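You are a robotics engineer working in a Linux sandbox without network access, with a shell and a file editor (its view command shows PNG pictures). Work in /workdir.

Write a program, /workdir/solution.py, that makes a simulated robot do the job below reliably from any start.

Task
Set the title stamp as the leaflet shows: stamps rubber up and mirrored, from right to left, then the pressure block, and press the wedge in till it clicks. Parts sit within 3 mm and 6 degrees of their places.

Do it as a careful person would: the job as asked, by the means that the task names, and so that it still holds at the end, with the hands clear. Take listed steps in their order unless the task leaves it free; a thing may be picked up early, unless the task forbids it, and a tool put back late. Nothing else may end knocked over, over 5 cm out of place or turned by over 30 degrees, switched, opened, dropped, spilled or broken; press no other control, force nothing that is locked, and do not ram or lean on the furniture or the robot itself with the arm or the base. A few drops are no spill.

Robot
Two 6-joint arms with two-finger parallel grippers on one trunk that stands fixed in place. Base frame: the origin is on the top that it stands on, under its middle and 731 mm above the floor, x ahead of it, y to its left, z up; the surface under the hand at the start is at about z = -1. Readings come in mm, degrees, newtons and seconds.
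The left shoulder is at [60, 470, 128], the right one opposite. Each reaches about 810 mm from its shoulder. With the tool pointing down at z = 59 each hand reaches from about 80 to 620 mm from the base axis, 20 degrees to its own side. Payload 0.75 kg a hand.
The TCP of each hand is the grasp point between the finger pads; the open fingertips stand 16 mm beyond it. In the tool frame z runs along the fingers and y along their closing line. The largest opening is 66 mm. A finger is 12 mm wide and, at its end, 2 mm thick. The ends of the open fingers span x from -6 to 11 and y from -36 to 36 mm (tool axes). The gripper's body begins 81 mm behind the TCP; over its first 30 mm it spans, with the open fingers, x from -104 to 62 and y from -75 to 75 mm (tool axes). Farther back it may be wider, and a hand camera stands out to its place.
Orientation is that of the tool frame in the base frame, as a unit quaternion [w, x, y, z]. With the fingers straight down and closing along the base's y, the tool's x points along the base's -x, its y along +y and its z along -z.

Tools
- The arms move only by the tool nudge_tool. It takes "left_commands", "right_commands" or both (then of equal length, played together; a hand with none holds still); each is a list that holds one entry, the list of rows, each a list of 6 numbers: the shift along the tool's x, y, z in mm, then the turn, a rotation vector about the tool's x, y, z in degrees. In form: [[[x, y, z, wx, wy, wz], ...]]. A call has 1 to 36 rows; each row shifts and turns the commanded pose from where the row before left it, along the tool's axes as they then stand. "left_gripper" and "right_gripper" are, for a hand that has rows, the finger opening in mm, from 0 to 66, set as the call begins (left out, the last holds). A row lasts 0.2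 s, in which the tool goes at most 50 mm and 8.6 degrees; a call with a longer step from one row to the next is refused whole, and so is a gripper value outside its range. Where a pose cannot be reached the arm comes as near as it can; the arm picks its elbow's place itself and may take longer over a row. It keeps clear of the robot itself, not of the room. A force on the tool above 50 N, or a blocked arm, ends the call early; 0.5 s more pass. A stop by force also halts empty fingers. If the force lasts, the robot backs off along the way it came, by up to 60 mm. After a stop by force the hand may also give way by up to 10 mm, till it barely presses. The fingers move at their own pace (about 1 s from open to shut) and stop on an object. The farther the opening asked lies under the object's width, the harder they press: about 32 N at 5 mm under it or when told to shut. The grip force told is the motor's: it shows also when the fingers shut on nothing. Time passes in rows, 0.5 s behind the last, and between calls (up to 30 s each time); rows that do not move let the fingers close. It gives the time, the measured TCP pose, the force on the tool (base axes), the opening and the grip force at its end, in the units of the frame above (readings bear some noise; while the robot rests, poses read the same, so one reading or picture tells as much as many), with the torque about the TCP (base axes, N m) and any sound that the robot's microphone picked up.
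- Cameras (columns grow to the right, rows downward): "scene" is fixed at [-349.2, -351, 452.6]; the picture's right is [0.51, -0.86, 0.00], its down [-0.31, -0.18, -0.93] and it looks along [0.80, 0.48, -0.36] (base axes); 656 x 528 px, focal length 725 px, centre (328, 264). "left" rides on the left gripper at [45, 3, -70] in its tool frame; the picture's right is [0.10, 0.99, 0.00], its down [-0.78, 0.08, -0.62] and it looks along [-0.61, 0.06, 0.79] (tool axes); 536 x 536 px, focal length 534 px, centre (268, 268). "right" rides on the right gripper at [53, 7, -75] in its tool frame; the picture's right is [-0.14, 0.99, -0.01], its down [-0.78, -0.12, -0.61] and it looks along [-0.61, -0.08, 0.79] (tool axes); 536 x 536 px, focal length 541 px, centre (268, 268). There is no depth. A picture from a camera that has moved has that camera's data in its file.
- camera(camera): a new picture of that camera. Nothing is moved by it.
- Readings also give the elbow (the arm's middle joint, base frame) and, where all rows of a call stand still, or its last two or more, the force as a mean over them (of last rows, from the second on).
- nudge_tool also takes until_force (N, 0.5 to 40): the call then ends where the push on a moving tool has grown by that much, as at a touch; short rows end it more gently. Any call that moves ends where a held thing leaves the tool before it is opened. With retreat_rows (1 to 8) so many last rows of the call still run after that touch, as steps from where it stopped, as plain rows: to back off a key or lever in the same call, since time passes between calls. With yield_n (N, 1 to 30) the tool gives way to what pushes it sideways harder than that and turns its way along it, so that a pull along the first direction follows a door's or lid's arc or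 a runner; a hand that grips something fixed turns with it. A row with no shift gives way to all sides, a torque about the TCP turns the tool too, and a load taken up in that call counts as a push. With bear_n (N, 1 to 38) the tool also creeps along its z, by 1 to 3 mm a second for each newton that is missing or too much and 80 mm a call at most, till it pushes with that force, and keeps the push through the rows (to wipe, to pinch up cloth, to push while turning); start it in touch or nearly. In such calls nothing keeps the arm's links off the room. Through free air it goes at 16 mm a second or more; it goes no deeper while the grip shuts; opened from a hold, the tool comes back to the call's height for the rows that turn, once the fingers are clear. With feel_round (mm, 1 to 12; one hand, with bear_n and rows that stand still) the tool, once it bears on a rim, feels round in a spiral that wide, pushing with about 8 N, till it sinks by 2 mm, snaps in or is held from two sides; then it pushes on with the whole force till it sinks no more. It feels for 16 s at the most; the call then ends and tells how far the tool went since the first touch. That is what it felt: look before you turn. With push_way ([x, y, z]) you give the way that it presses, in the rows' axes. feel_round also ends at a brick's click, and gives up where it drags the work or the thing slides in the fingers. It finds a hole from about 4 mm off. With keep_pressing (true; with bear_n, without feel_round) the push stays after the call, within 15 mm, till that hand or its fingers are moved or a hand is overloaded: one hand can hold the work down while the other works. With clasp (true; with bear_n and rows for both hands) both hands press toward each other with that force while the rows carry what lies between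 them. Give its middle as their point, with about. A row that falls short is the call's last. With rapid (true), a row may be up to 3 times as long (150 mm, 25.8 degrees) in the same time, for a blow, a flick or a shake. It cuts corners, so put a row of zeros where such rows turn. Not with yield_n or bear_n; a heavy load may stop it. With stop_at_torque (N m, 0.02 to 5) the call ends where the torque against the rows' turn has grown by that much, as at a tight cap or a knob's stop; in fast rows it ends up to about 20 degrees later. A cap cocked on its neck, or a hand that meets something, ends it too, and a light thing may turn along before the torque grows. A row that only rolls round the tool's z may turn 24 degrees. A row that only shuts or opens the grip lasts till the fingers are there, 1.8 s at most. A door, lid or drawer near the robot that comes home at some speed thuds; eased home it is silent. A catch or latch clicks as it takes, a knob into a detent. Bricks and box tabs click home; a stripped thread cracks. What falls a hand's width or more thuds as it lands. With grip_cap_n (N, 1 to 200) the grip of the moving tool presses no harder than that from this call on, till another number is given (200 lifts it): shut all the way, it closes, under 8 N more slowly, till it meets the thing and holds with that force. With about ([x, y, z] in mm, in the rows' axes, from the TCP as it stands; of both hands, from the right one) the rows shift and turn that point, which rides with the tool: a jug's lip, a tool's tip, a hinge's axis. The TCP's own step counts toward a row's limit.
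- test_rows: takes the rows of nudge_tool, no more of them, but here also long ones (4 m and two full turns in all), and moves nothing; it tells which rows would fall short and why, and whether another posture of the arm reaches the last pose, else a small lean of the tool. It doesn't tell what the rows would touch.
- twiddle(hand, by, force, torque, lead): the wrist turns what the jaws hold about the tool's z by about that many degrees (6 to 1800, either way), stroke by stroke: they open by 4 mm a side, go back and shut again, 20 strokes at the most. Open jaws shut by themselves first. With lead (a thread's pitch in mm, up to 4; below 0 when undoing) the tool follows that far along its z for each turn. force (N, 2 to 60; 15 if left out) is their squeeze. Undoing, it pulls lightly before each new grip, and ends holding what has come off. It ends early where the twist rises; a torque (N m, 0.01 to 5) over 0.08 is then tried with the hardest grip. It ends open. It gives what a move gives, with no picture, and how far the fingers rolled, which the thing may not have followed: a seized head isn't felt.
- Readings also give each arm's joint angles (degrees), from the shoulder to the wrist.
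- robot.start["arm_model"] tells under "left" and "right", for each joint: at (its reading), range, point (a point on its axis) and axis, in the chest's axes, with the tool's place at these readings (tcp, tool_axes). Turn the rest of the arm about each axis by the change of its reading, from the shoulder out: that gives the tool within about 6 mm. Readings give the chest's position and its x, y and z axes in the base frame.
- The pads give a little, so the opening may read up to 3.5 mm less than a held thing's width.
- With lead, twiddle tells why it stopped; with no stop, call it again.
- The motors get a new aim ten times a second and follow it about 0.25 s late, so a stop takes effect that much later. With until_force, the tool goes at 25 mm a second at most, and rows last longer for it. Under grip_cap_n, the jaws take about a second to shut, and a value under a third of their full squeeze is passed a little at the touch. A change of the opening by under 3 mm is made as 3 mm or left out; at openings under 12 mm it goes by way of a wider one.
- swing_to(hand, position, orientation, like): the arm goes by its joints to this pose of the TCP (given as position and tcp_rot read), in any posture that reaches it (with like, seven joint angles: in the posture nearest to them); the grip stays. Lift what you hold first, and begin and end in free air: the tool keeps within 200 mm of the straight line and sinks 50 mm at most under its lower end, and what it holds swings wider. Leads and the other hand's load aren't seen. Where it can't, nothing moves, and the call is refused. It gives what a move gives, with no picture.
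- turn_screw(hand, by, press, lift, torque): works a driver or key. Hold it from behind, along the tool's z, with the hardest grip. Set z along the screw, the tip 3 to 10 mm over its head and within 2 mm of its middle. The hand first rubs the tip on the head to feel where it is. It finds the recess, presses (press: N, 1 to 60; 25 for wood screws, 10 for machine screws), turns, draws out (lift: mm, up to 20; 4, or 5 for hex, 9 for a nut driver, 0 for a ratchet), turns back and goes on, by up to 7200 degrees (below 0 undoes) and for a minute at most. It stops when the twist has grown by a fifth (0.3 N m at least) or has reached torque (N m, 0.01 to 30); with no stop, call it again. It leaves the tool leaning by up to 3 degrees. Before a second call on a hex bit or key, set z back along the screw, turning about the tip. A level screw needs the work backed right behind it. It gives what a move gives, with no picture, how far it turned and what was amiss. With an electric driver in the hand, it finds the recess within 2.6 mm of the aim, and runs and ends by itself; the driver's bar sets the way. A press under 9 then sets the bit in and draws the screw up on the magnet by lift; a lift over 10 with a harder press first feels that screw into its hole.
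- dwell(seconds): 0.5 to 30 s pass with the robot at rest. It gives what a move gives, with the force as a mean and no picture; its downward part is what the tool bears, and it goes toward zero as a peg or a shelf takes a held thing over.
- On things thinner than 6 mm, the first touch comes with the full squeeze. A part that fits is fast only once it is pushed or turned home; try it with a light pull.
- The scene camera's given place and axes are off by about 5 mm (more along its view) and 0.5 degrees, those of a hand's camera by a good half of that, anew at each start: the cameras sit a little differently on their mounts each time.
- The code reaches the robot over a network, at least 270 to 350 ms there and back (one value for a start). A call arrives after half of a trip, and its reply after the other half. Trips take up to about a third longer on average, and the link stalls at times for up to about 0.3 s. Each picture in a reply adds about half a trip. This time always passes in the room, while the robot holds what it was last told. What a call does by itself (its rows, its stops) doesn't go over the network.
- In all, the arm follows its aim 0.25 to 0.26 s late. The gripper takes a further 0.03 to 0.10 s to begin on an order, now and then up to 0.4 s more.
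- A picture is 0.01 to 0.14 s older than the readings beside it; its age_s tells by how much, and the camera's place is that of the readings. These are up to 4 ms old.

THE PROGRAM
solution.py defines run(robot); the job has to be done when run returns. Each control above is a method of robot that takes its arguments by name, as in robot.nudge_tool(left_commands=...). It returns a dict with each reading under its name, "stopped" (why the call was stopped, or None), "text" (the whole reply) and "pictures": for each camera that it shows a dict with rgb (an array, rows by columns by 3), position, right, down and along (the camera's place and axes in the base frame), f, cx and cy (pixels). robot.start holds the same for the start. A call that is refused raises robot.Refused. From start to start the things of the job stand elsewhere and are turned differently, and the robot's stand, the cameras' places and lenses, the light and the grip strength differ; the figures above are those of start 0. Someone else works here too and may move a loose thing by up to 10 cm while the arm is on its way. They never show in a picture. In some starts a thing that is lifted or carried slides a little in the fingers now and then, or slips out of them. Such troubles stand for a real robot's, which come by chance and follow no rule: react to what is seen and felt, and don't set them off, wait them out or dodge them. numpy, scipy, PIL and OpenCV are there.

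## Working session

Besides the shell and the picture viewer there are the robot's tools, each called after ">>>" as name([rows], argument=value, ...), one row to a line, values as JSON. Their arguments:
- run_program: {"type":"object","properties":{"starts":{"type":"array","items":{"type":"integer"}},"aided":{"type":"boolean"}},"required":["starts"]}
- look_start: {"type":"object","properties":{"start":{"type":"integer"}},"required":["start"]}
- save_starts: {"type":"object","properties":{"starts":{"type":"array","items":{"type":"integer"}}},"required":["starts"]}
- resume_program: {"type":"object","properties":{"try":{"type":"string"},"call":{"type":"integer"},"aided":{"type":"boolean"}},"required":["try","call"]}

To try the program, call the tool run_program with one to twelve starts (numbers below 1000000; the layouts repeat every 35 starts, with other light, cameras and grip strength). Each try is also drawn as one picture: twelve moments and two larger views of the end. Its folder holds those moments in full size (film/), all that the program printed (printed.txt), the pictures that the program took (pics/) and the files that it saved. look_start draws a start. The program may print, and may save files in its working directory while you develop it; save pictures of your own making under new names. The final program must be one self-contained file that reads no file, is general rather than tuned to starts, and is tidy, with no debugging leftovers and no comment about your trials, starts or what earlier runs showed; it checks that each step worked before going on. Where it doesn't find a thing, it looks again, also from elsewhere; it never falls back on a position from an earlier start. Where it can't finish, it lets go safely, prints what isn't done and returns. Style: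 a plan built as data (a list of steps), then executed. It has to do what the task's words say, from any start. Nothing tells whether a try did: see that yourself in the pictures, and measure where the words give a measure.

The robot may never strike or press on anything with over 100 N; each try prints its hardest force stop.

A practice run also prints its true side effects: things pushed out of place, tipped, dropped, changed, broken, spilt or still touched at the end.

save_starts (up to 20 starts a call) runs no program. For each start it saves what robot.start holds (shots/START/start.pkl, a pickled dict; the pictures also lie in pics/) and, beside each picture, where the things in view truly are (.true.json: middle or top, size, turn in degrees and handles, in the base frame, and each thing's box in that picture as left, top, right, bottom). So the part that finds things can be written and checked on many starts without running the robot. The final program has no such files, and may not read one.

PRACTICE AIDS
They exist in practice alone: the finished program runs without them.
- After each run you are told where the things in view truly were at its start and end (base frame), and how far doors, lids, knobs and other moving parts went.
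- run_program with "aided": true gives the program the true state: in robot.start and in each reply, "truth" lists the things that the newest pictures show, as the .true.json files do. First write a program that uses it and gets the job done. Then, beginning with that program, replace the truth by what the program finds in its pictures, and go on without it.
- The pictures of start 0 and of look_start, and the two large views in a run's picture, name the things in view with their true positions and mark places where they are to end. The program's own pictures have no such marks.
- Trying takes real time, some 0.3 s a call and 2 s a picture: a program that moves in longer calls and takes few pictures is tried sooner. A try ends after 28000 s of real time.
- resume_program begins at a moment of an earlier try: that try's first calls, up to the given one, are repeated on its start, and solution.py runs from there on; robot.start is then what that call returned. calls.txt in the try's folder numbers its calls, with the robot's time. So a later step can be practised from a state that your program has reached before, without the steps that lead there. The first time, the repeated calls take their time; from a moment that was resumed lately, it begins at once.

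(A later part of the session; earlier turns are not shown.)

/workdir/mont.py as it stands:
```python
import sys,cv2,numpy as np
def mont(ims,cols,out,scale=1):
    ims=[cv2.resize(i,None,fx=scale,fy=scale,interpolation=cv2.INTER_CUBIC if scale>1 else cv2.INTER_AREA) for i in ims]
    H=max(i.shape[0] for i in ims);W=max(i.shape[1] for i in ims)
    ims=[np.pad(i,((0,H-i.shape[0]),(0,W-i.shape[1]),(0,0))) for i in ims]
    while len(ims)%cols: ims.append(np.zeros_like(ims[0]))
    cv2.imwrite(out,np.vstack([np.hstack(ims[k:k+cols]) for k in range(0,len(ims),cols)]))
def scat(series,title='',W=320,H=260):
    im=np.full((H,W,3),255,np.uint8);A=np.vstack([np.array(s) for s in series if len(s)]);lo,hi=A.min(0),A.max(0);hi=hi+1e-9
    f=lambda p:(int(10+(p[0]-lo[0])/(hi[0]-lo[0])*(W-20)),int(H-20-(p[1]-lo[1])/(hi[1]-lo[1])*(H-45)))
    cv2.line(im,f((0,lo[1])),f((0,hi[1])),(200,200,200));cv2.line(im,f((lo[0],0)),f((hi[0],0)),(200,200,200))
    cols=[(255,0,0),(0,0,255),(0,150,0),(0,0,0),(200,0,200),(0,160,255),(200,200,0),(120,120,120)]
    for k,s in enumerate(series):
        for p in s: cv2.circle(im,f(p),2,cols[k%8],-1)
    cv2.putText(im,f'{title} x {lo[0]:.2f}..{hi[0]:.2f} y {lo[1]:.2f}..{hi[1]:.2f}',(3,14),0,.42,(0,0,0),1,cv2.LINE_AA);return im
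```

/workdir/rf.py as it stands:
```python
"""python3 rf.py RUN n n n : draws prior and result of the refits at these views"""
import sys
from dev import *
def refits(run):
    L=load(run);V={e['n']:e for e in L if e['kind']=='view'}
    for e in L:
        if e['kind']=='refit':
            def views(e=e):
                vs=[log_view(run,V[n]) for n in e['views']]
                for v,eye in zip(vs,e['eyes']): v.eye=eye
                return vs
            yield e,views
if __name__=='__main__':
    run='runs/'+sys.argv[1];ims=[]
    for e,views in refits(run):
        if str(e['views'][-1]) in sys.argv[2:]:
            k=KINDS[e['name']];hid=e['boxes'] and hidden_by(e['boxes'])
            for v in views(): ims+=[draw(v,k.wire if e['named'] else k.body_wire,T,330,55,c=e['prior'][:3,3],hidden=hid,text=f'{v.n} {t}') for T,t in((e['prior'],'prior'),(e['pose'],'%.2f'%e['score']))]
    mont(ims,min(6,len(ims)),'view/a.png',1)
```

```bash
cd /workdir && cat src/l_job.py
```

```text
# ------------------------------------------------------------------ the job

# How a part can shift and turn between two walls: in the fingers and in the holder.
IN_HAND = np.eye(6)[[4, 0, 2, 1, 3, 5]] * [[10], [2], [2], [1.5], [3], [3]]
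IN_CHANNEL = np.eye(6)[[4, 0, 2, 1, 3, 5]] * [[10], [4], [3], [1.5], [1], [1]]
# Where the cameras are aimed in turn, in the base frame, till one of them shows the holder.
FIRST_LOOKS = [(280, 20), (280, 180), (280, -120), (380, 0), (200, 60)]
# The least share of a part's edges that have to lie on edges of the picture.
FITS = 0.45
# Millimetres left of the row at which a part is lowered into the holder.
PLAY = 3.0
# Millimetres and degrees that a part may be off: at the end, when just set, and the wedge before it is pressed.
ALLOWED, SEATED, UNPRESSED = (3, 6), (2.5, 5), (5, 7)
ACROSS = [way + aside for way in (90, 270) for aside in (-30, -15, 0, 15, 30)]
PRESS_LIMIT = 40.0
MOST_MOVES = 45


@dataclass
class Step:
    """What to do with which part, where it belongs, and how many of its kind are then still loose."""
    action: str
    kind: Kind = None
    slot: np.ndarray = None
    loose: int = 0

    def __str__(self):
        return f"{self.action} the {self.kind.name if self.kind else 'row'}"


def make_plan(title):
    """The steps of the job; the row is filled from its right end."""
    steps, edge = [], CHANNEL_HALF[0]
    kinds = [KINDS[name] for name in title] + FILLERS
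    for index, kind in enumerate(kinds):
        slot = kind.resting(np.eye(4), edge - kind.half[0], 0, 0, CHANNEL_FLOOR)
        steps.append(Step("set", kind, slot, kinds[index:].count(kind)))
        edge -= 2 * kind.half[0]
    return steps + [Step("press", KINDS["wedge"]), Step("check")]


def sits_in(part, slot, leeway):
    return part is not None and np.all(np.less(apart(slot, part.pose), leeway))


class Job:
    def __init__(self, robot):
        self.room = Room()
        self.hands = [Hand(robot, name, self.room) for name in HANDS]
        self.scout = Scout(self.hands, self.room)
        self.done = []
        self.moves = iter(range(MOST_MOVES))

    def look_round(self):
        """Finds the holder and the parts; gives the title that the leaflet shows."""
        for hand in self.hands:
            hand.follow(np.linspace(hand.q, hand.rest, 9))
        guesses = [inverse(shift(*place, 13) @ turn(z=-90)) for place in FIRST_LOOKS]
        for hand in self.hands:
            self.scout.use(hand).get_bearings(guesses)
            guesses.insert(0, hand.arm.base())
        title = self.scout.read_title()
        self.scout.survey()
        trace([(p.kind.name, *np.round(p.place[:2]).tolist()) for p in self.room.loose], title)
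        return title

    def choose_move(self, step, near, failures):
        """The part to take and its next move; a stop on the way is first seen to be free."""
        for stop_seen in (False, True):
            parts = self.scout.find(step.kind, step.loose, near)
            if not parts:
                raise Trouble("it is nowhere to be seen")
            part = min(parts, key=lambda part: norm(part.place - near))
            move = plan_move(self.hands, self.room, part, step.slot, failures)
            if not move:
                raise Trouble("no hand can get at it")
            if move.final or stop_seen:
                return part, move
            self.scout.scan(move.goal[:3, 3], FILLERS)

    def pick(self, hand, part, grip):
        """Takes the part by this grip and lifts it."""
        self.scout.use(hand).travel(hand.arm.joints_for(hovering(part.pose @ grip, HOVER)), WIDE)
        part = self.confirm(hand, part)
        tool, near = part.pose @ grip, HOLDER + [other.box for other in self.room.loose + self.room.row]
        openings = grip_width(part.kind, grip) + np.array([20, 16, 12, 8])
        opening = next((gap for gap in openings if hand.clearance(tool, gap, near) > 2), openings[-1])
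        if hand.clearance(tool, opening, near) < -1.5:
            raise Trouble("something is in the fingers' way")
        hand.settle(hovering(tool, 20), (2.5, 2, 4), opening)
        part = self.confirm(hand, part)
        hand.settle(part.pose @ grip, (1.2, 1.5, 1.2))
        hand.set_fingers(0)
        if abs(hand.gap - grip_width(part.kind, grip) + 1.5) > 3:
            raise Trouble(f"the fingers shut to {hand.gap} mm")
        hand.load = Part(part.kind, inverse(hand.tool) @ part.pose, named=part.named)
        hand.load.pose[1, 3] = 0
        hand.rise(HOVER)
        self.gauge(hand)

    def confirm(self, hand, part):
        """The part as the camera above it shows it now; its neighbours are noted anew."""
        view = hand.look()
        self.scout.note_stamps(view)
        self.scout.forget(part.place)
        part = refit([view], part, hidden=hidden_by(self.room.obstacles()))
        if part.score < FITS:
            raise Trouble("it is no longer where it was")
        return part

    def gauge(self, hand):
        """Measures how the part sits in the fingers; gives the tool's pose in the part's frame."""
        if hand.gap < 4:
            raise Trouble("it has left the fingers")
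        view = hand.look()
        view.eye = hand.arm.mount()
        load = refit([view], hand.load, turning_about(PADS, hand.load.place, IN_HAND))
        if load.score < FITS:
            raise Trouble("it sits askew in the fingers")
        hand.load = load
        return inverse(load.pose)

    def let_go(self, hand):
        hand.set_fingers(min(hand.gap + 12, WIDE))
        hand.load = None
        hand.rise(HOVER)

    def put_down(self, hand, stop):
        """Sets the held part down on the board, to be taken anew."""
        hand.travel(hand.arm.joints_for(shift(z=HOVER) @ stop @ inverse(hand.load.pose)))
        tool = stop @ self.gauge(hand)
        hand.settle(shift(z=6) @ tool, (3, 3, 2))
        hand.push(shift(z=-1) @ tool)
        kind, named = hand.load.kind, hand.load.named
        part = Part(kind, shift(*(hand.tool - tool)[:2, 3]) @ stop, named=named, guessed=kind.is_stamp and not named)
        self.let_go(hand)
        self.scout.enter(part)

    def insert(self, hand, slot):
        """Lowers the held part into the holder a little left of the row and slides it up to the row."""
        kind, row = hand.load.kind, self.room.row
        edge = row[-1].place[0] - row[-1].kind.half[0] if row else CHANNEL_HALF[0]
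        beside = shift(x=min(edge - kind.half[0] - slot[0, 3], 0) - PLAY) @ slot
        entry = shift(x=max(kind.half[0] + 0.5 - CHANNEL_HALF[0] - beside[0, 3], 0)) @ beside
        hand.travel(hand.arm.joints_for(shift(z=HOVER) @ beside @ inverse(hand.load.pose)))
        for dodge in (shift(), shift(-1.5, 0.8), shift(1.2, -0.8)):
            self.room.clicked = False
            try:
                hand.settle(shift(z=34) @ beside @ self.gauge(hand), (1.5, 2, 3))
                hand.settle(shift(z=17) @ beside @ inverse(hand.load.pose), 9)
                grip = self.gauge(hand)
                hand.settle(shift(z=16) @ dodge @ entry @ grip, (1.1, 0.7, 2))
                trace("  rim", step_between(entry, hand.tool @ hand.load.pose))
                hand.push(shift(z=0.5) @ dodge @ entry @ grip)
                trace("  in", step_between(entry, hand.tool @ hand.load.pose), hand.reply[hand.name + "_contact_force"])
                if apart(entry, hand.tool @ hand.load.pose)[0] < 6:
                    break
            except Blocked as trouble:
                print(f"{kind.name}: {trouble}")
            hand.rise(slot[2, 3] + HOVER - apply(hand.tool, hand.load.place)[2])
        else:
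            raise Trouble("it does not go into the holder")
        hand.push(shift(x=2.5) @ slot @ grip)
        trace("  slid", step_between(slot, hand.tool @ hand.load.pose), hand.reply[hand.name + "_contact_force"])
        self.let_go(hand)

    def seen_at(self, views, kind, slot, but):
        """The part of this kind that the views show at or near this slot, or None."""
        hidden = hidden_by(self.room.obstacles(but))
        freedom = turning_about(apply(slot, -kind.half * UP), slot[:3, 3], IN_CHANNEL)
        part = refit(views, Part(kind, slot, named=kind.is_stamp), freedom, hidden)
        if kind.is_stamp:
            looks_right = max(glyph_match(view, kind, part.pose) for view in views) > 0.55
        else:
            looks_right = outline_score(views, kind, part.pose, hidden) > 0.28
        return part if looks_right and part.score > FITS else None

    def found_at(self, views, kind, slot, leeway, but=None):
        """As seen_at, but unless the part sits within the leeway it takes closer views from both sides as well."""
        part = self.seen_at(views, kind, slot, but)
        if sits_in(part, slot, leeway):
            return part
        return self.seen_at(views + self.scout.views_of(slot[:3, 3], 150, (90, 270)), kind, slot, but)

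    def check_seat(self, step):
        """Looks at the slot from the side, and adds the part to the row if it sits there."""
        slot, leeway = step.slot, UNPRESSED if step.kind.name == "wedge" else SEATED
        view = self.scout.view_of(slot[:3, 3], 150, 38, ACROSS) or self.scout.view_of(slot[:3, 3], 150)
        if not view:
            raise Trouble("its slot cannot be seen")
        part = self.found_at([view], step.kind, slot, leeway)
        if not part:
            raise Trouble("it is not in its slot")
        if not sits_in(part, slot, leeway):
            self.scout.enter(part)
            raise Trouble("it does not sit right")
        self.room.row.append(part)
        self.done.append(step)

    def review(self):
        """Looks again at the row's last part, and sets it anew if it has been pushed out of place."""
        step = self.done.pop()
        self.room.row.pop()
        try:
            self.check_seat(step)
        except Trouble as trouble:
            print(f"{step.kind.name}: {trouble}")
            self.set(step)

    def lay_aside(self, hand):
        """Lowers the held part, turned as it is, onto a free spot of the board."""
        hand.rise(HOVER)
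        corners = apply(hand.tool, hand.load.corners)
        lowered = shift(*-corners.mean(axis=0)[:2], -corners[:, 2].min()) @ hand.tool
        tools = np.array([shift(*spot[:2]) @ turn(z=yaw) @ lowered
                          for spot in free_spots(self.hands, self.room, None) for yaw in range(0, 360, 30)])
        tool = tools[np.argmin(reach_costs(hand, tools, self.room.obstacles()))]
        hand.travel(hand.arm.joints_for(shift(z=HOVER) @ tool))
        hand.push(tool)
        self.scout.enter(Part(hand.load.kind, tool @ hand.load.pose, guessed=True))

    def recover(self, hand):
        """Brings the hand back into free air, with nothing in it."""
        for _ in range(3):
            try:
                if hand.load and hand.gap > 4:
                    self.lay_aside(hand)
                if hand.opening < WIDE:
                    self.let_go(hand)
                return
            except Trouble as trouble:
                print(f"While freeing the hand: {trouble}")
        raise Trouble(f"the {hand.name} hand cannot be freed")

    def set(self, step):
        """Brings a part into its slot, by as many grips as that takes."""
        last_seen, failures = step.slot[:3, 3], []
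        for _ in self.moves:
            part, move = self.choose_move(step, last_seen, failures)
            trace(step.kind.name, part.place, move.hand.name, move.goal[:3, 3], (part.pose @ move.grip)[:3, 2], (move.goal @ move.grip)[:3, 2], (move.goal @ move.grip)[:3, 0])
            try:
                last_seen = part.place
                self.pick(move.hand, part, move.grip)
                last_seen = move.goal[:3, 3]
                if move.final:
                    self.insert(move.hand, move.goal)
                    return self.check_seat(replace(step, slot=move.goal))
                self.put_down(move.hand, move.goal)
            except Trouble as trouble:
                print(f"{step.kind.name}: {trouble}")
                failures.append(move)
                self.recover(move.hand)
                if self.done and np.all(np.abs(last_seen[:2]) < HOLDER_HALF):
                    self.review()
        raise Trouble("it cannot be brought into its slot")

    def press(self, step):
        """Pushes the wedge's head straight down till it clicks."""
        for _ in range(3):
            if self.room.clicked:
                return
            head = apply(self.room.row[-1].pose, step.kind.half * UP)
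            tools = np.array([shift(*head) @ turn(z=heading) @ DOWN @ turn(y=lean) @ shift(*-TIP)
                              for heading in range(0, 360, 15) for lean in range(-30, 31, 5)])
            costs = np.array([reach_costs(hand, tools, self.room.fixtures()) for hand in self.hands])
            which, best = np.unravel_index(np.argmin(costs + 0.2 * np.abs(tools[:, 0, 0])), costs.shape)
            self.scout.use(self.hands[which]).bear_down(tools[best], PRESS_LIMIT)
            if not self.room.clicked:
                self.review()
        if not self.room.clicked:
            raise Trouble("it does not click")

    def check(self, _step):
        """Looks over the whole row from both sides."""
        views = [view for x in (-55, 55) for view in self.scout.views_of((x, 0, 30), 200, (90, 270))]
        if not views:
            raise Trouble("no camera can be brought to it")
        by_row = hidden_by([part.box for part in self.room.row])
        slots = fit_wire(views, HOLDER_WIRE, np.eye(4), FLAT / 4, hidden=by_row)[0] @ [done.slot for done in self.done]
        trace("holder at", step_between(self.done[6].slot, slots[6]))
        wrong = [part.kind.name for part, slot in zip(self.room.row, slots)
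                 if not sits_in(self.found_at(views, part.kind, slot, ALLOWED, but=part), slot, ALLOWED)]
        if wrong:
            raise Trouble(f"{', '.join(wrong)} cannot be seen to sit right")

    def stand_clear(self):
        for hand in self.hands:
            try:
                if hand.load:
                    self.recover(hand)
                hand.travel(hand.rest, WIDE)
            except Trouble as trouble:
                print(f"The {hand.name} hand is not back at rest: {trouble}")


def carry_out(job, steps):
    for index, step in enumerate(steps):
        try:
            getattr(job, step.action)(step)
        except Trouble as trouble:
            raise Trouble(f"cannot {step}: {trouble}. Not done: {', '.join(map(str, steps[index:]))}") from None


def run(robot):
    job = Job(robot)
    try:
        carry_out(job, make_plan(job.look_round()))
        print("The title is set and the wedge has clicked.")
    except Trouble as trouble:
        print(f"The title stamp is not finished: {trouble}.")
    finally:
        job.stand_clear()
```

```bash
cd /workdir && grep -n -A12 "^wedge" runs/030_start795370/trace.txt | head -60; echo ------; grep -n -A12 "^wedge" runs/030_start967261/trace.txt | head -60; grep -n "left the tool" runs/030_start795370/calls.txt runs/030_start967261/calls.txt | head; ls runs/030_start795370; cat src/i_hand.py
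```

```text
162:wedge [ 57.6  124.63   5.  ] left [-105.5    0.    26. ] [ 0.61 -0.06 -0.79] [ 0.79  0.   -0.61] [-0.61  0.   -0.79]
163-    refit [360] wedge [ 0.14 -0.01  0.    0.    0.   -0.17] 0.81 of 0.77 0.49 0.78 0.77 0.78 0.46 0.81 seen 1.00 paint 0.85 glyph -
164-    refit [363] wedge [ 0.02  0.03  0.   -0.    0.   -0.15] 0.82 of 0.81 0.38 0.82 0.81 0.79 0.34 0.82 seen 1.00 paint 0.87 glyph -
165-    refit [368] wedge [-0.06 -0.07 -0.03  0.05 -0.16 -0.07] 0.95 of 0.84 0.92 0.92 0.78 0.95 0.70 0.95 seen 0.61 paint 0.88 glyph -
166-SNAP 25 368 insert
167-CALL 369 ['stopped in row 7 (left hand): the held thing left the tool; the commanded pose is now the measured one']
168-!! wedge: the left arm stopped: stopped in row 7 (left hand): the held thing left the tool; the commanded pose is now the measured one
169-    refit [373] block [ 0.3  -0.    0.89  0.09  0.24 -0.2 ] 0.85 of 0.85 0.86 0.85 0.85 0.85 0.54 0.71 seen 0.77 paint 0.92 glyph -
170-inspected wedge [-99.94  -3.59  28.79] [0.62 0.32 0.72] 0.27
171-inspected wedge [-99.67  -3.66  29.18] [0.62 0.32 0.72] 0.29
172-noted wedge [ 22.39 140.74   5.  ] 0.72
173-inspected wedge [ 22.45 140.87   5.  ] [-0.12  0.99  0.  ] 0.70
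174:wedge [ 22.45 140.87   5.  ] right [-45. -90.   5.] [-0.02  0.13 -0.99] [ 0.    0.13 -0.99] [0.   0.99 0.13]
175-    refit [406] wedge [-0.    0.02  0.    0.    0.   -0.51] 0.90 of 0.88 0.32 0.90 0.88 0.88 0.34 0.88 seen 1.00 paint 0.86 glyph -
176-!! wedge: the right hand is held up on its way down
177-noted wedge [ 22.41 141.11   5.  ] 0.82
178-inspected wedge [ 22.46 140.79   5.  ] [-0.13  0.99  0.  ] 0.66
179:wedge [ 22.46 140.79   5.  ] right [-45. -90.   5.] [-0.03  0.26 -0.97] [-0.22  0.13 -0.97] [ 0.84 -0.48 -0.26]
180-    refit [423] wedge [-0.12 -0.1   0.   -0.    0.   -0.26] 0.92 of 0.92 0.54 0.92 0.92 0.92 0.32 0.92 seen 1.00 paint 0.84 glyph -
181-    refit [426] wedge [ 0.04 -0.01  0.    0.   -0.   -0.04] 0.92 of 0.89 0.30 0.87 0.89 0.89 0.43 0.92 seen 1.00 paint 0.82 glyph -
182-    refit [431] wedge [-0.4   0.04  0.09  0.1   0.26  0.24] 0.97 of 0.97 0.95 0.96 0.95 0.96 0.87 0.92 seen 0.63 paint 0.76 glyph -
183-    refit [433] wedge [ 0.03  0.01  0.02  0.   -0.15  0.01] 0.98 of 0.96 0.98 0.98 0.98 0.97 0.84 0.98 seen 0.63 paint 0.64 glyph -
184:wedge [-45.75 -89.95   5.  ] left [-105.5    0.    26. ] [ 0.61 -0.35 -0.71] [ 0.71 -0.   -0.71] [ 0.71 -0.    0.71]
185-    refit [445] wedge [-0.71  0.59  0.    0.   -0.    0.61] 0.98 of 0.98 0.36 0.98 0.98 0.98 0.54 0.94 seen 1.00 paint 0.96 glyph -
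186-    refit [447] wedge [ 0.08 -0.01  0.    0.    0.    0.02] 0.99 of 0.99 0.60 0.99 0.99 0.99 0.59 0.99 seen 1.00 paint 0.90 glyph -
187-    refit [455] wedge [-0.19  0.01 -0.09 -0.01 -0.05  0.  ] 0.97 of 0.98 0.42 0.98 0.98 0.97 0.78 0.97 seen 0.54 paint 0.90 glyph -
188-SNAP 26 455 insert
189-    refit [457] wedge [-0.03 -0.01 -0.01  0.02  0.08 -0.  ] 0.96 of 0.96 0.71 0.96 0.96 0.95 0.78 0.96 seen 0.54 paint 0.79 glyph -
190-    refit [460] wedge [ 0.38  0.12 -0.71  0.79  0.35  0.09] 0.93 of 0.82 0.68 0.74 0.82 0.93 0.60 0.81 seen 0.54 paint 0.78 glyph -
191-  rim [ 0.35 -0.03 16.6   0.14 -0.17 -0.14]
192-  in [ 0.56  1.17  2.57  0.05 -0.35  0.01] [-1.9, 4.7, 6.3]
193-  slid [ 0.44  1.26  2.49 -0.07 -0.21  0.31] [-5.5, 9.6, 9.0]
194-    refit [469] wedge [-0.41  0.35  1.59  0.03 -0.7  -0.53] 0.79 of 0.79 0.66 0.69 0.71 0.73 0.73 0.54 seen 0.79 paint 0.94 glyph -
195-SNAP 27 469 press
196-  press 0.00 [0.77 0.19 0.74] [0.8, -1.0, 3.0]
------
161:wedge [ 53.37 119.51   5.  ] right [150.  75.   5.] [-0.01  0.13 -0.99] [-0.07 -0.11 -0.99] [-0.5  -0.86  0.13]
162-    refit [349] wedge [ 0.07  0.09  0.    0.    0.   -0.1 ] 0.87 of 0.86 0.42 0.86 0.86 0.85 0.34 0.87 seen 1.00 paint 0.71 glyph -
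163-    refit [352] wedge [-0.07 -0.    0.    0.   -0.   -0.06] 0.91 of 0.91 0.38 0.91 0.91 0.91 0.34 0.91 seen 1.00 paint 0.59 glyph -
164-    refit [360] wedge [-0.03  0.05 -0.03  0.   -0.12 -0.03] 0.95 of 0.97 0.96 0.97 0.97 0.97 0.97 0.95 seen 0.70 paint 0.47 glyph -
165-    refit [362] wedge [-0.03 -0.    0.01 -0.    0.1   0.02] 0.96 of 0.96 0.96 0.96 0.96 0.96 0.96 0.96 seen 0.69 paint 0.93 glyph -
166:wedge [150.2   75.24   5.  ] left [-105.5    0.    26. ] [ 0.3   0.53 -0.79] [ 0.79  0.   -0.61] [-0.61  0.   -0.79]
167-    refit [370] wedge [-0.17  0.29  0.    0.    0.    0.08] 0.98 of 0.98 0.37 0.98 0.98 0.98 0.46 0.98 seen 1.00 paint 0.97 glyph -
168-    refit [372] wedge [ 0.07  0.11  0.    0.   -0.   -0.02] 0.96 of 0.96 0.23 0.96 0.96 0.96 0.35 0.96 seen 1.00 paint 0.97 glyph -
169-CALL 376 ['stopped in row 7 (left hand): the held thing left the tool; the commanded pose is now the measured one']
170-!! wedge: the left arm stopped: stopped in row 7 (left hand): the held thing left the tool; the commanded pose is now the measured one
171-noted wedge [147.83  67.63   5.  ] 0.77
172-inspected wedge [147.8   67.75   5.  ] [-0.52 -0.85  0.  ] 0.67
173:wedge [147.8   67.75   5.  ] left [-105.5    0.    26. ] [ 0.32  0.52 -0.79] [ 0.79  0.   -0.61] [-0.61  0.   -0.79]
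174-    refit [390] wedge [ 0.01  0.16  0.   -0.    0.   -0.03] 0.94 of 0.94 0.28 0.94 0.94 0.94 0.41 0.94 seen 1.00 paint 0.97 glyph -
175-    refit [393] wedge [-0.02 -0.04  0.    0.   -0.   -0.08] 0.96 of 0.96 0.96 0.96 0.96 0.96 0.36 0.96 seen 1.00 paint 0.97 glyph -
176-    refit [398] wedge [-0.52  0.34  0.93 -0.31  2.1  -0.26] 0.97 of 0.77 0.93 0.75 0.95 0.97 0.97 0.79 seen 0.64 paint 0.97 glyph -
177-SNAP 25 398 insert
178-    refit [400] wedge [ 0.09 -0.02  0.03  0.01  0.27 -0.01] 0.94 of 0.96 0.91 0.96 0.96 0.95 0.92 0.94 seen 0.63 paint 0.93 glyph -
179-    refit [404] wedge [ 0.01  0.01  0.04 -0.    0.06  0.  ] 0.91 of 0.93 0.89 0.93 0.94 0.92 0.84 0.91 seen 0.63 paint 0.86 glyph -
180-  rim [ 0.    0.48 15.95  0.05 -0.08 -0.05]
181-  in [ 0.73  0.01  1.12 -0.08 -0.13 -0.23] [1.6, 0.5, 3.4]
182-  slid [ 0.77  0.81  0.76 -0.31 -0.3   0.19] [-1.2, 4.5, 6.5]
183-    refit [411] wedge [-0.23 -0.06  0.62  0.05 -0.01 -0.06] 0.83 of 0.83 0.53 0.77 0.83 0.84 0.56 0.76 seen 0.72 paint 0.79 glyph -
184-SNAP 26 411 press
185-  press 0.00 [0.38 0.65 1.43] [0.3, 0.0, 1.4]
calls.txt
film
film.png
log.pkl
pics
printed.txt
snaps.pkl
solution.py
trace.txt
# ------------------------------------------------------------------ moving and looking with one hand

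DOWN = turn(y=180)
ROW_PACE, ROW_LIMIT, MOST_ROWS = np.array([36.0, 8.0]), np.array([48.0, 8.4]), 36
CAMERA_SLANT = 38.0
HOVER = 40.0
WAY = np.linspace(0, 1, 61)[:, None]
DETOURS = np.vstack([np.outer((2, 4, 7, 11, 16, 22), (0, -1, 0, 0, 1, 0)),
                     np.random.default_rng(0).normal(0, np.outer(np.linspace(0.3, 1.5, 200), (12, 12, 12, 9, 15, 70)))])


class Trouble(Exception):
    """Something did not go as planned."""


class Blocked(Trouble):
    """A hand or its load came down on something."""


def eased(count):
    """Shares of a way after each of so many rows, with a gentle start and a gentler end."""
    steps = np.arange(count) + 0.5
    speeds = np.minimum(np.minimum(steps / 2, (steps[::-1] / 4) ** 1.5), 1)
    return np.cumsum(speeds) / speeds.sum()


class Hand:
    """An arm with its gripper and camera. Its poses are true ones, in the board's frame."""

    def __init__(self, robot, name, room):
        self.robot, self.name, self.room = robot, name, room
        self.arm = Arm(name, robot.start)
        self.lag = Lag(self.arm)
        self.note(robot.start)
        self.command, self.opening = self.q, WIDE
        self.load = None
        self.rest = self.arm.backward(shift(260, 0.85 * self.arm.shoulder[1], 230) @ DOWN)

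    def note(self, reply):
        self.reply = reply
        self.q = self.arm.backward(read_tool(reply, self.name))
        self.gap = reply[self.name + "_finger_gap"]
        self.room.clicked |= any(sound in reply["text"] for sound in ("snap", "click"))

    @property
    def tool(self):
        return self.arm.true_tool(self.q)

    def send(self, commands, opening=None, **options):
        """Runs these joint commands as rows of the tool."""
        chain = [self.command]
        for command in commands:
            pieces = np.max(apart(self.arm.forward(chain[-1]), self.arm.forward(command)) / ROW_LIMIT)
            chain += list(np.linspace(chain[-1], command, int(pieces) + 2)[1:])
        poses = self.arm.forward(np.array(chain))
        rows = [np.r_[step[:3, 3], turn_of(step)].tolist() for step in np.linalg.inv(poses[:-1]) @ poses[1:]]
        if opening is not None:
            self.opening = options[self.name + "_gripper"] = float(opening)
        for first in range(0, len(rows), MOST_ROWS):
            some = rows[first:first + MOST_ROWS]
            try:
                self.note(self.robot.nudge_tool(**{self.name + "_commands": [some]}, **options))
            except self.robot.Refused as refusal:
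                raise Trouble(f"a move of the {self.name} arm is refused: {refusal}") from None
            if self.reply["stopped"] or "out of reach" in self.reply["text"]:
                self.command, self.lag.way = self.q, np.zeros(6)
                raise Trouble(f"the {self.name} arm stopped: {self.reply['stopped'] or 'out of reach'}")
            self.command = chain[first + len(some)]

    def follow(self, path, pace=1.0, opening=None):
        """Takes the joints along this path, leading each by its lag."""
        poses = self.arm.forward(path)
        effort = np.cumsum([0] + [1e-6 + np.max(apart(*pair) / ROW_PACE) for pair in zip(poses, poses[1:])])
        marks = effort[-1] * eased(int(effort[-1] / pace) + 5)
        steps = np.array([np.interp(marks, effort, joint) for joint in path.T]).T
        self.send([self.lag.command(*pair) for pair in zip([path[0], *steps], steps)], opening)

    def push(self, T, pace=0.2, opening=None):
        """Moves the tool straight towards this pose, where it may touch something; gives how far above it stays."""
        path = self.arm.joints_for(np.array([blend(self.tool, T, share) for share in np.linspace(0, 1, 8)]))
        if self.arm.leeway(path[-1]) < -SLACK:
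            raise Trouble(f"a place is beyond the {self.name} arm's reach")
        self.follow(path, pace, opening)
        return self.tool[2, 3] - T[2, 3]

    def settle(self, T, tolerance, opening=None):
        """Moves through free air till the fingertips or their load are within so many mm of this pose.

        The tolerance holds across the closing line, along it and upward."""
        point = self.load.place if self.load else TIP
        axes = np.array([np.cross(T[:3, 1], UP), T[:3, 1], UP])
        above = 0.0
        for _ in range(6):
            before, above = above, self.push(T, 0.4, opening)
            if above > 9 or min(before, above) > 5:
                raise Blocked(f"the {self.name} hand is held up on its way down")
            self.lag.learn(self.command, self.q)
            if norm(axes @ (apply(self.tool, point) - apply(T, point)) / tolerance) < 1:
                break

    def bear_down(self, T, most):
        """Sets the shut fingertips down at this pose and pushes harder and harder, up to a click or so many N."""
        self.travel(self.arm.joints_for(shift(z=25) @ T), 0)
        self.settle(shift(z=5) @ T, (1, 1, 2))
        self.push(T)
        lag, aim = self.command - self.arm.joints_for(T), T
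        for force in np.arange(0, most + 1, 2):
            q = self.arm.joints_for(aim)
            self.send(np.linspace(self.command, q + lag + force * self.arm.strain(q), 4)[1:])
            drift = apply(self.tool, TIP) - apply(T, TIP)
            trace("  press", force, drift, self.reply[self.name + "_contact_force"])
            if self.room.clicked or norm(drift[:2]) > 5:
                break
            aim = shift(*-0.5 * drift[:2]) @ aim
        self.rise(HOVER)

    def rise(self, height):
        """Lifts the tool by so much, or by less at the edge of its reach."""
        for share in (1, 0.8, 0.6, 0.4, 0.2):
            above = shift(z=share * height) @ self.tool
            if self.arm.leeway(self.arm.joints_for(above)) > -SLACK:
                self.push(above, 0.4)
                break

    def set_fingers(self, opening):
        self.send([self.command] * 3, opening)

    def clearance(self, poses, gap, obstacles):
        """The room to spare round the gripper at each pose."""
        points, needs = gripper_points(round(gap))
        robot = [(self.arm.base() @ shift(*foot), half) for foot, half in ROBOT_BODY]
        return (distances(spread_over(poses, points), obstacles + robot) - needs).min(axis=-1)

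    def ways_to(self, q):
        """Joint paths to q: the straight one, then ever higher arcs, then ever wider detours."""
        yield self.q + WAY * (q - self.q)
        level = self.q + np.clip(1.25 * WAY - 0.125, 0, 1) * (q - self.q)
        hump = np.minimum(1, 6 * np.minimum(WAY, 1 - WAY))
        for detour in DETOURS:
            yield np.clip(level + hump * detour, JOINT_LOW - SLACK, JOINT_HIGH + SLACK)

    def travel(self, q, opening=None):
        """Swings the arm to these joint angles, in an arc just high enough to pass over everything."""
        obstacles = self.room.obstacles()
        rising = 40 * np.minimum(WAY, 1 - WAY)[:, 0]
        for wanted in (12, 4):
            for path in self.ways_to(q):
                poses = self.arm.true_tool(path)
                room = self.clearance(poses, max(self.gap, opening or 0), obstacles)
                if self.load:
                    room = np.minimum(room, distances(spread_over(poses, self.load.corners), obstacles).min(axis=-1))
                at_ends = np.where(WAY[:, 0] < 0.5, room[0], room[-1])
                if np.all(room >= np.minimum(wanted, at_ends - 1 + rising)) and self.arm.leeway(path).min() >= -SLACK:
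                    self.follow(path, 1.0, opening)
                    return self.lag.learn(self.command, self.q)
        raise Trouble(f"the {self.name} arm finds no free way")

    def look(self):
        """Takes a picture, fixes its pose on the board's grid and learns from that."""
        view = self.snap()
        sure = len(self.arm.sightings) > 7
        covariance = fit_grid(view, *((1.5, 0.5) if sure else (4, 1.2)))
        trace("no grid", view.n) if covariance is None else 0
        if covariance is not None:
            self.arm.learn(self.q, view.eye, covariance)
        return view

    def snap(self):
        picture = self.robot.camera(camera=self.name)["pictures"][self.name]
        self.q = self.arm.backward(camera_pose(picture) @ inverse(self.arm.given_mount))
        view = View(picture, self.tool @ self.arm.mount())
        for finger in finger_points(self.gap + bool(self.load)):
            view.hide(apply(self.tool, finger), 5 if len(self.arm.sightings) > 3 else 25)
        return view

    def view_from(self, point, distance, slant=0.0, headings=range(0, 360, 15)):
        """Joint angles that aim the camera at a point, about so far off and so slanted, and their cost."""
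        options = list(itertools.product(headings, (0, 12, 25, 38, 50), (1, 0.8, 1.3, 1.7)))
        poses = np.array([turn(z=heading) @ DOWN @ turn(y=CAMERA_SLANT - lean) for heading, lean, _ in options])
        _, leans, ranges = np.array(options).T
        eyes = poses @ self.arm.mount()
        poses[:, :3, 3] = point - eyes[:, :3, 3] - (distance * ranges)[:, None] * eyes[:, :3, 2]
        joints = self.arm.joints_for(poses)
        costs = np.abs(leans - slant) / 12 + 5 * np.abs(np.log(ranges)) + np.abs(joints - self.q).max(axis=1) / 120
        costs[(self.arm.leeway(joints) < 2) | (self.clearance(poses, WIDE, self.room.obstacles()) < 12)] = np.inf
        return joints[np.argmin(costs)], costs.min()

    def aim(self, point, distance, slant=0.0, headings=range(0, 360, 15)):
        """Brings the camera there; tells whether that could be done."""
        q, cost = self.view_from(np.array(point, float), distance, slant, headings)
        try:
            if cost < np.inf:
                self.travel(q, WIDE)
        except Trouble as trouble:
            print(f"A view is left out: {trouble}")
            return False
        return cost < np.inf

    def sight_holder(self):
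        """Fixes the camera's pose by the grid and tells the grid's cells apart by the holder."""
        view = self.snap()
        expected, first = view.eye, not self.arm.sightings
        yaw, millimetres, degrees, margin = (36, 18, 8, -150) if first else (8, 12, 6, -20)
        align_with_grid(view, yaw, margin)
        covariance = fit_grid(view, millimetres, degrees, margin)
        if covariance is None:
            return False
        cells = np.array([shift(GRID * i, GRID * j) for i in range(-10, 11) for j in range(-7, 8)])
        scores, shares = edge_scores(view, HOLDER_WIRE, cells, 2.0)
        best, second = np.argsort(-scores)[:2]
        if scores[best] < 0.35:
            return False
        view.eye = inverse(cells[best]) @ view.eye
        if first:
            yaw = turn(z=turn_of(view.eye @ inverse(expected))[2])
            self.arm.rough_base = shift(*(view.eye - yaw @ expected)[:2, 3]) @ yaw @ self.arm.rough_base
        trace("holder", self.name, cells[best][:2, 3], scores[[best, second]], shares[best])
        if shares[best] < 0.9 or scores[best] < scores[second] + 0.05:
            return False
        covariance = fit_grid(view, 3, 0.9)
        if covariance is not None:
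            self.arm.learn(self.q, view.eye, covariance)
        return covariance is not None

    def get_bearings(self, guesses):
        """Finds the holder from these guesses at the base's pose, then learns the arm's errors from several sides."""
        lengthwise = [[way + aside for aside in (-15, 0, 15)] for way in (0, 180)]
        for guess in guesses:
            self.arm.rough_base = guess
            for headings in (sum(lengthwise, []), *lengthwise):
                if not self.arm.sightings and self.aim((0, 0, 0), 340, 0, headings):
                    self.sight_holder()
            if self.arm.sightings:
                break
        for (distance, slant), headings in itertools.product(((290, 25), (330, 0), (300, 38)), lengthwise):
            if len(self.arm.sightings) < 4 and self.aim((0, 0, 0), distance, slant, headings):
                self.sight_holder()
        if len(self.arm.sightings) < 3:
            raise Trouble(f"the {self.name} camera does not find the holder")
```

```bash
cd /workdir && cat src/j_plan.py src/b_const.py; cat dev.py | head -60
```

```text
# ------------------------------------------------------------------ choosing grips

REGRIP_COST, FAILURE_COST = 2.5, 1.0


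@dataclass
class Move:
    """One hand takes a part by a grip (the tool's pose in the part's frame) to its slot or to a stop on the way."""
    hand: Hand
    grip: np.ndarray
    goal: np.ndarray
    final: bool


@lru_cache(None)
def grips_of(kind):
    """All the grips of a kind, and what each costs: shallow ones and those by the ends hold less well."""
    holds = [(shift(z=kind.grip_height) @ turn(z=side), 0) for side in (0, 90, 180, 270)]
    holds += [(turn(x=side), 4) for side in (90, 270)]
    options = list(itertools.product(holds, np.arange(-180, 180, 7.5), (0, 5)))
    grips = [hold @ DOWN @ turn(y=lean) @ shift(*-TIP) @ shift(z=-shallow) for (hold, _), lean, shallow in options]
    return np.array(grips), np.array([cost + 0.75 * shallow for (_, cost), _, shallow in options])


def grip_width(kind, grip):
    return 2 * kind.half[np.argmax(np.abs(grip[:3, 1]))]


def hovering(tools, height):
    """Poses so much higher from which the camera sees the fingertips' place: straight up, or back along the fingers."""
    out = tools.copy()
    out[..., :3, 3] += height * np.where(tools[..., 2:3, 0] < 0, tools[..., :3, 2] / tools[..., 2:3, 2], UP)
    return out


def reach_costs(hand, tools, obstacles):
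    """What it costs this hand to bring its tool down to each of these poses."""
    tilts = np.degrees(np.arccos(np.clip(-tools[..., 2, 2], -1, 1)))
    costs = np.where(tilts < 55, (tilts / 25) ** 2, np.inf)
    some = np.isfinite(costs)
    leeway = np.min([hand.arm.leeway(hand.arm.joints_for(shift(z=lift) @ tools[some])) for lift in (0, HOVER)], axis=0)
    costs[some] += np.where(leeway > 0, 1.5 * np.exp(-np.abs(leeway) / 5), np.inf)
    some = np.isfinite(costs)
    room = hand.clearance(tools[some], 25, obstacles)
    costs[some] += np.where(room > 0, 1.5 * np.exp(-np.abs(room) / 2), np.inf)
    costs[some] -= np.minimum(hand.clearance(tools[some], 25, OUTSKIRTS), 0) / 4
    return costs


def free_spots(hands, room, part):
    """Places on the board with room all round where the part can be put down to be taken anew."""
    spots = np.array([(x, y, 10) for x in range(-300, 301, 15) for y in range(-90, 141, 15)], float)
    space = distances(spots, HOLDER + [other.box for other in room.loose if other is not part])
    spots, space = spots[space > 27], space[space > 27]
    ranges = [np.linalg.norm((spots - apply(hand.arm.base(), hand.arm.shoulder))[:, :2], axis=1) for hand in hands]
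    chosen = []
    for effort in [np.maximum(*ranges)] * 3 + [np.abs(reach - 470) + np.abs(spots[:, 0]) / 3 for reach in ranges] * 2:
        fresh = np.all([np.linalg.norm(spots - spot, axis=1) > 50 for spot in chosen], axis=0)
        chosen.append(spots[np.argmin(np.where(fresh, effort - 2 * np.minimum(space, 50), np.inf))])
    return chosen


def plan_move(hands, room, part, slot, failures=()):
    """The first move of the cheapest chain of grips that brings the part into its slot, or None.

    A first grip costs more for each of the failed moves that it resembles."""
    kind, obstacles = part.kind, room.obstacles(but=part)
    grips, extras = grips_of(kind)

    def costs_at(places):
        tools = np.array(places)[:, None] @ grips
        return np.hstack([reach_costs(hand, tools, obstacles) + extras for hand in hands])

    goals = [slot @ twin for twin in kind.twins]
    over_row = np.maximum(-(np.array(goals)[:, None] @ grips)[..., 0, 2], 0)
    setting = costs_at(goals) + np.tile(np.where(np.abs(grips[:, 1, 1]) > 0.9, 6 * over_row, np.inf), len(hands))
    taking = costs_at([part.pose])
    for failed in failures:
        alike = np.exp(4 * (np.sum(grips[:, :3, :3] * failed.grip[:3, :3], axis=(1, 2)) - 3))
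        taking += FAILURE_COST * np.hstack([alike * (hand is failed.hand) for hand in hands])
    totals = taking + np.where(part.named or not kind.is_stamp, setting, np.inf)
    if totals.min() > REGRIP_COST + taking.min() + setting.min():
        stances = [np.eye(4)] + ([] if part.upright else [turn(y=90) @ turn(z=roll) for roll in range(0, 360, 90)])
        stops = [kind.resting(stance, *spot[:2], yaw, 0.0)
                 for spot in free_spots(hands, room, part) for stance in stances for yaw in range(0, 360, 30)]
        stopping, onward = costs_at(stops), setting
        for _ in range(3):
            onward = np.vstack([setting, stopping + REGRIP_COST + (stopping + onward.min(axis=0)).min(axis=1)[:, None]])
        goals, totals = goals + stops, np.vstack([totals, taking + onward[len(setting):]])
    goal, best = np.unravel_index(totals.argmin(), totals.shape)
    if totals[goal, best] == np.inf:
        return None
    return Move(hands[best // len(grips)], grips[best % len(grips)], goals[goal], goal < len(setting))

# ------------------------------------------------------------------ the things of the job
# The board's frame: origin on the board under the holder's middle, x along the holder to the right, z up.

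GRID = 25.0
BOARD_MIDDLE = np.array([0.0, 30.0])
BOARD_HALF = np.array([390.0, 155.0])

TABLE_LEVEL = -18.0
HOLDER_HALF, HOLDER_TOP = np.array([119.5, 17.4]), 22.0
CHANNEL_HALF, CHANNEL_FLOOR = np.array([111.5, 9.35]), 10.0

import glob,pickle,time
exec(''.join(open(f).read() for f in sorted(glob.glob('/workdir/src/[a-y]_*.py'))))
def trace(*a): pass
from mont import *
np.set_printoptions(precision=2,suppress=True,linewidth=190)
DATA=[f'runs/006_start{s}' for s in(2,11,15,34)]+[f'runs/005_start{s}' for s in(1,3,10,15,22,33)]
def things(r):
    T=r['truth'];return T['things'] if isinstance(T,dict) else T
def board_of(L):
    H=[t for t in things(L[0]['r']) if t['name']=='stamp holder'][0]
    return shift(*H['centre'][:2],H['foot_top_z'][0])@turn(z=H['yaw'])
def dark_mask(v):
    g=blur(v.rgb.max(2),1.5);m=(g<.5*np.median(v.rgb[:150].max(2))).astype(np.uint8)
    n,l=cv2.connectedComponents(cv2.morphologyEx(m,cv2.MORPH_OPEN,np.ones((9,9))))
    keep=set(l[200:,0])|set(l[200:,-1]);keep.discard(0)
    v.clear*=~grown(np.isin(l,list(keep)),13)
def param_fit(groups,make,p0,sd,reaches=(1.5,1,.7,.5,.5,.4,.4),hidden=None):
    "groups: list of [views,T]; shared shape params"
    p=np.array(p0,float);n=len(p)
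    for reach in reaches:
        N=np.diag(1/np.array(sd,float)**2*np.ones(n));b=N@(p0-p);w=make(p);ws=[make(p+1e-4*np.eye(n)[i]) for i in range(n)]
        for g in groups:
            g[1]=T=fit_wire(g[0],w,g[1],reaches=(reach,),hidden=hidden)[0];NN=np.eye(n+3)*1e-6;bb=np.zeros(n+3)
            for v in g[0]:
                px=max(1.5,reach*v.focal/min(170,norm(T[:3,3]-v.eye[:3,3])));ac,off,wt,st=edge_offsets(v,contrast_image(v,.6),w,T,px,hidden)
                h=v.project(apply(T,w.ends.mean(1)))
                J=np.array([((v.project(apply(T,x.ends.mean(1)))-h)*ac).sum(1)/1e-4 for x in ws]+[((v.project(apply(moved(T,1e-3*f),w.ends.mean(1)))-h)*ac).sum(1)/1e-3 for f in FLAT])
                t=wt*st/(1+(off/(.5*px))**4)/8;NN+=(J*t)@J.T;bb+=J@(t*off)
            K=NN[:n,n:]@np.linalg.inv(NN[n:,n:]);N+=NN[:n,:n]-K@NN[n:,:n];b+=bb[:n]-K@bb[n:]
        p=p+np.linalg.solve(N,b)
    return p,np.sqrt(np.diag(np.linalg.inv(N)))
def draw(v,wire,T,size=300,mm=50,c=None,hidden=None,text=''):
    c=T[:3,3] if c is None else np.array(c,float);px=v.project(c);k=norm(c-v.eye[:3,3])/v.focal*size/mm;M=np.array([[-k,0,size/2+k*px[0]],[0,-k,size/2+k*px[1]]])
    im=cv2.warpAffine(np.clip((v.rgb*140/v.grey)[:,:,::-1]*(.7+.3*v.clear[...,None]),0,255).astype(np.uint8),M,(size,size),flags=cv2.INTER_CUBIC)
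    if wire is not None:
      P,_,w,seen=wire.probes(v,T[None],hidden=hidden)
      for p in P[0][(w[0]>0)[:,None]&seen[0]]: cv2.circle(im,tuple(((M@[*p,1])*16).astype(int)),12,(0,255,0),-1,cv2.LINE_AA,4)
    for j,t in enumerate(text.split('\n')): cv2.putText(im,t,(3,12+13*j),0,.4,(255,255,255),3);cv2.putText(im,t,(3,12+13*j),0,.4,(0,0,0))
    return im
def data_views(run):
    out=pickle.load(open('eyes.pkl','rb'));L=pickle.load(open(run+'/log.pkl','rb'));B=board_of(L)
    for r in out[run]:
        if r['tag']=='fric' or r['tag']=='finger' and L[r['i']]['r'][r['h']+'_finger_gap']<60: continue
        e=L[r['i']];v=View(e['p'],r['eye']);dark_mask(v);bare_board(v,6);v.info=r;v.B=B;v.things=things(e);v.e=e
        yield v

def load(run):
    L=pickle.load(open(run+'/log.pkl','rb'))
    F=sorted((f for f in glob.glob(run+'/pics/*.png') if '/000_' not in f),key=lambda f:int(f.split('/')[-1].split('_')[0]))
    E=[e for e in L if e['kind']=='view']
    if len(E)!=len(F): print('pictures',len(F),'views',len(E))
    for e,f in zip(E,F): e['file']=f
    return L
def log_view(run,e,B=None):
    rgb=cv2.imread(e['file'])[:,:,::-1]
    v=View(dict(rgb=rgb,f=e['focal'],cx=e['centre'][0]+.5,cy=e['centre'][1]+.5),e['eye']);v.grey=e['grey']
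    v.tool=e['eye']@inverse(e['mount'])
    for f in finger_points(e['gap']): v.hide(apply(v.tool,f),6)
    v.e=e;v.n=e['n'];v.B=B;v.things=things(e) if e['truth'] else []
    return v
```

```bash
cd /workdir && grep -h "left the tool" runs/0*/printed.txt | sort | uniq -c; grep -l "left the tool" runs/0*/printed.txt; sed -n 362,374p runs/030_start795370/calls.txt | cut -c1-250; echo; sed -n 370,380p runs/030_start967261/calls.txt | cut -c1-250; cat t27.py; cat src/z_dev.py
```

```text
      1 wedge: the left arm stopped: stopped in row 5 (left hand): the held thing left the tool; the commanded pose is now the measured one
      4 wedge: the left arm stopped: stopped in row 7 (left hand): the held thing left the tool; the commanded pose is now the measured one
runs/013_start14/printed.txt
runs/030_start795370/printed.txt
runs/030_start967261/printed.txt
362 794.1 s nudge_tool
363 794.5 s camera
364 797.3 s nudge_tool
365 799.1 s nudge_tool
366 801.1 s nudge_tool
367 803.4 s nudge_tool
368 803.8 s camera
369 806.8 s nudge_tool
370 808.5 s nudge_tool
371 810.8 s nudge_tool
372 814.5 s nudge_tool
373 814.8 s camera
374 818.8 s nudge_tool

370 804.5 s camera
371 807.2 s nudge_tool
372 807.6 s camera
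373 810.2 s nudge_tool
374 812.1 s nudge_tool
375 814.0 s nudge_tool
376 816.5 s nudge_tool
377 818.1 s nudge_tool
378 820.4 s nudge_tool
379 822.9 s nudge_tool
380 823.2 s camera
# in-hand changes between successive gauges
from rf import *
import sys
for run in sorted(sum((glob.glob(f'runs/{a}_start*') for a in sys.argv[1:]),[])):
    out=[]
    L=pickle.load(open(run+'/log.pkl','rb'));prev=False
    for e in L:
        if e['kind']!='refit': continue
        if e['in_hand'] and prev:
            d=step_between(e['prior'],e['pose'])
            if norm(d[:3])>1.0 or norm(d[3:])>2.5: out.append(f"{e['name']}@{e['views'][0]} {d[0]:.1f},{d[2]:.1f},{d[4]:.0f}d")
        prev=e['in_hand']
    if out: print(run[5:],out)
import pickle as _pickle, time as _time, io as _io
np.set_printoptions(precision=2, suppress=True, linewidth=200)
_LOG = []
_TXT = []
_SNAPS = []
_print = print
def trace(*a): _TXT.append(' '.join(f'{x:.2f}' if isinstance(x, (float, np.floating)) else str(x) for x in a))
def print(*a): trace('!!', *a); _print(*a)
class _Rec:
    def __init__(s, robot): s._r = robot; s.start = robot.start; s.Refused = robot.Refused; s.n = globals().get('_CALL', 0); s.truth = None
    def __getattr__(s, name):
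        def call(**kw):
            r = getattr(s._r, name)(**kw); s.n += 1
            if r.get('truth') is not None: s.truth = r['truth']
            odd = [l for l in r['text'].split('\n') if not l.startswith(('time', 'left_', 'right_', 'chest', 'head pan', 'left joints', 'right joints'))]
            if name != 'camera' and (odd or r['stopped']): trace('CALL', s.n, odd)
            _LOG.append(dict(kind=name, n=s.n, kw=kw, r={k: v for k, v in r.items() if k not in ('pictures', 'truth')}))
            return r
        return call
class _P(_pickle.Pickler):
    def persistent_id(s, o):
        if isinstance(o, _Rec): return ('robot', 0)
        if isinstance(o, Kind): return ('kind', o.name)
        if isinstance(o, type) and globals().get(o.__name__) is o and o.__module__ == __name__: return ('class', o.__name__)
def _dumps(o):
    b = _io.BytesIO(); _P(b, 1).dump(o) if 0 else _P(b).dump(o); return b.getvalue()
def _loads(b, robot=None):
    u = _pickle.Unpickler(_io.BytesIO(b))
    u.persistent_load = lambda p: robot if p[0] == 'robot' else KINDS[p[1]] if p[0] == 'kind' else globals()[p[1]]
    return u.load()
def _snapped(name):
    f = getattr(Job, name)
    def g(self, *a):
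        _SNAPS.append((self.hands[0].robot.n, name, _dumps((self, a)))); trace('SNAP', len(_SNAPS) - 1, _SNAPS[-1][0], name)
        return f(self, *a)
    setattr(Job, name, g)
for _n in ('set', 'press', 'insert', 'check'):
    if hasattr(Job, _n): _snapped(_n)
_refit = refit
def refit(views, part, freedom=FLAT, hidden=None):
    out = _refit(views, part, freedom, hidden)
    _LOG.append(dict(kind='refit', views=[v.n for v in views], eyes=[v.eye for v in views], name=part.kind.name, named=part.named, prior=part.pose, pose=out.pose, score=out.score, in_hand=len(freedom) == 6 and freedom[5, 5] == IN_HAND[5, 5], freedom=freedom, boxes=hidden and hidden.__closure__[0].cell_contents))
    return out
_snap = Hand.snap
def _snap2(self):
    v = _snap(self); v.n = self.robot.n
    _LOG.append(dict(kind='view', n=v.n, h=self.name, v=v.__dict__, q=self.q, gap=self.gap, tool=self.tool, mount=self.arm.mount(), truth=self.robot.truth, errors=self.arm.errors))
    for e in [e for e in _LOG if 'v' in e][:-1]: _strip(e)
    return v
def _strip(e):
    v = e.pop('v'); e.update({k: v[k] for k in ('eye', 'grey', 'focal', 'centre')})
Hand.snap = _snap2
_run = run
def run(robot):
    rec = _Rec(robot); t = _time.process_time()
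    _LOG.clear(); _LOG.append(dict(kind='start', r={k: v for k, v in robot.start.items() if k != 'pictures'}))
    try: _run(rec)
    finally:
        for e in _LOG:
            if 'v' in e: _strip(e)
        _pickle.dump(_LOG, open('log.pkl', 'wb')); _pickle.dump(_SNAPS, open('snaps.pkl', 'wb')); print('cpu', round(_time.process_time() - t), 'calls', rec.n); open('trace.txt', 'w').write('\n'.join(_TXT) + '\n')
```

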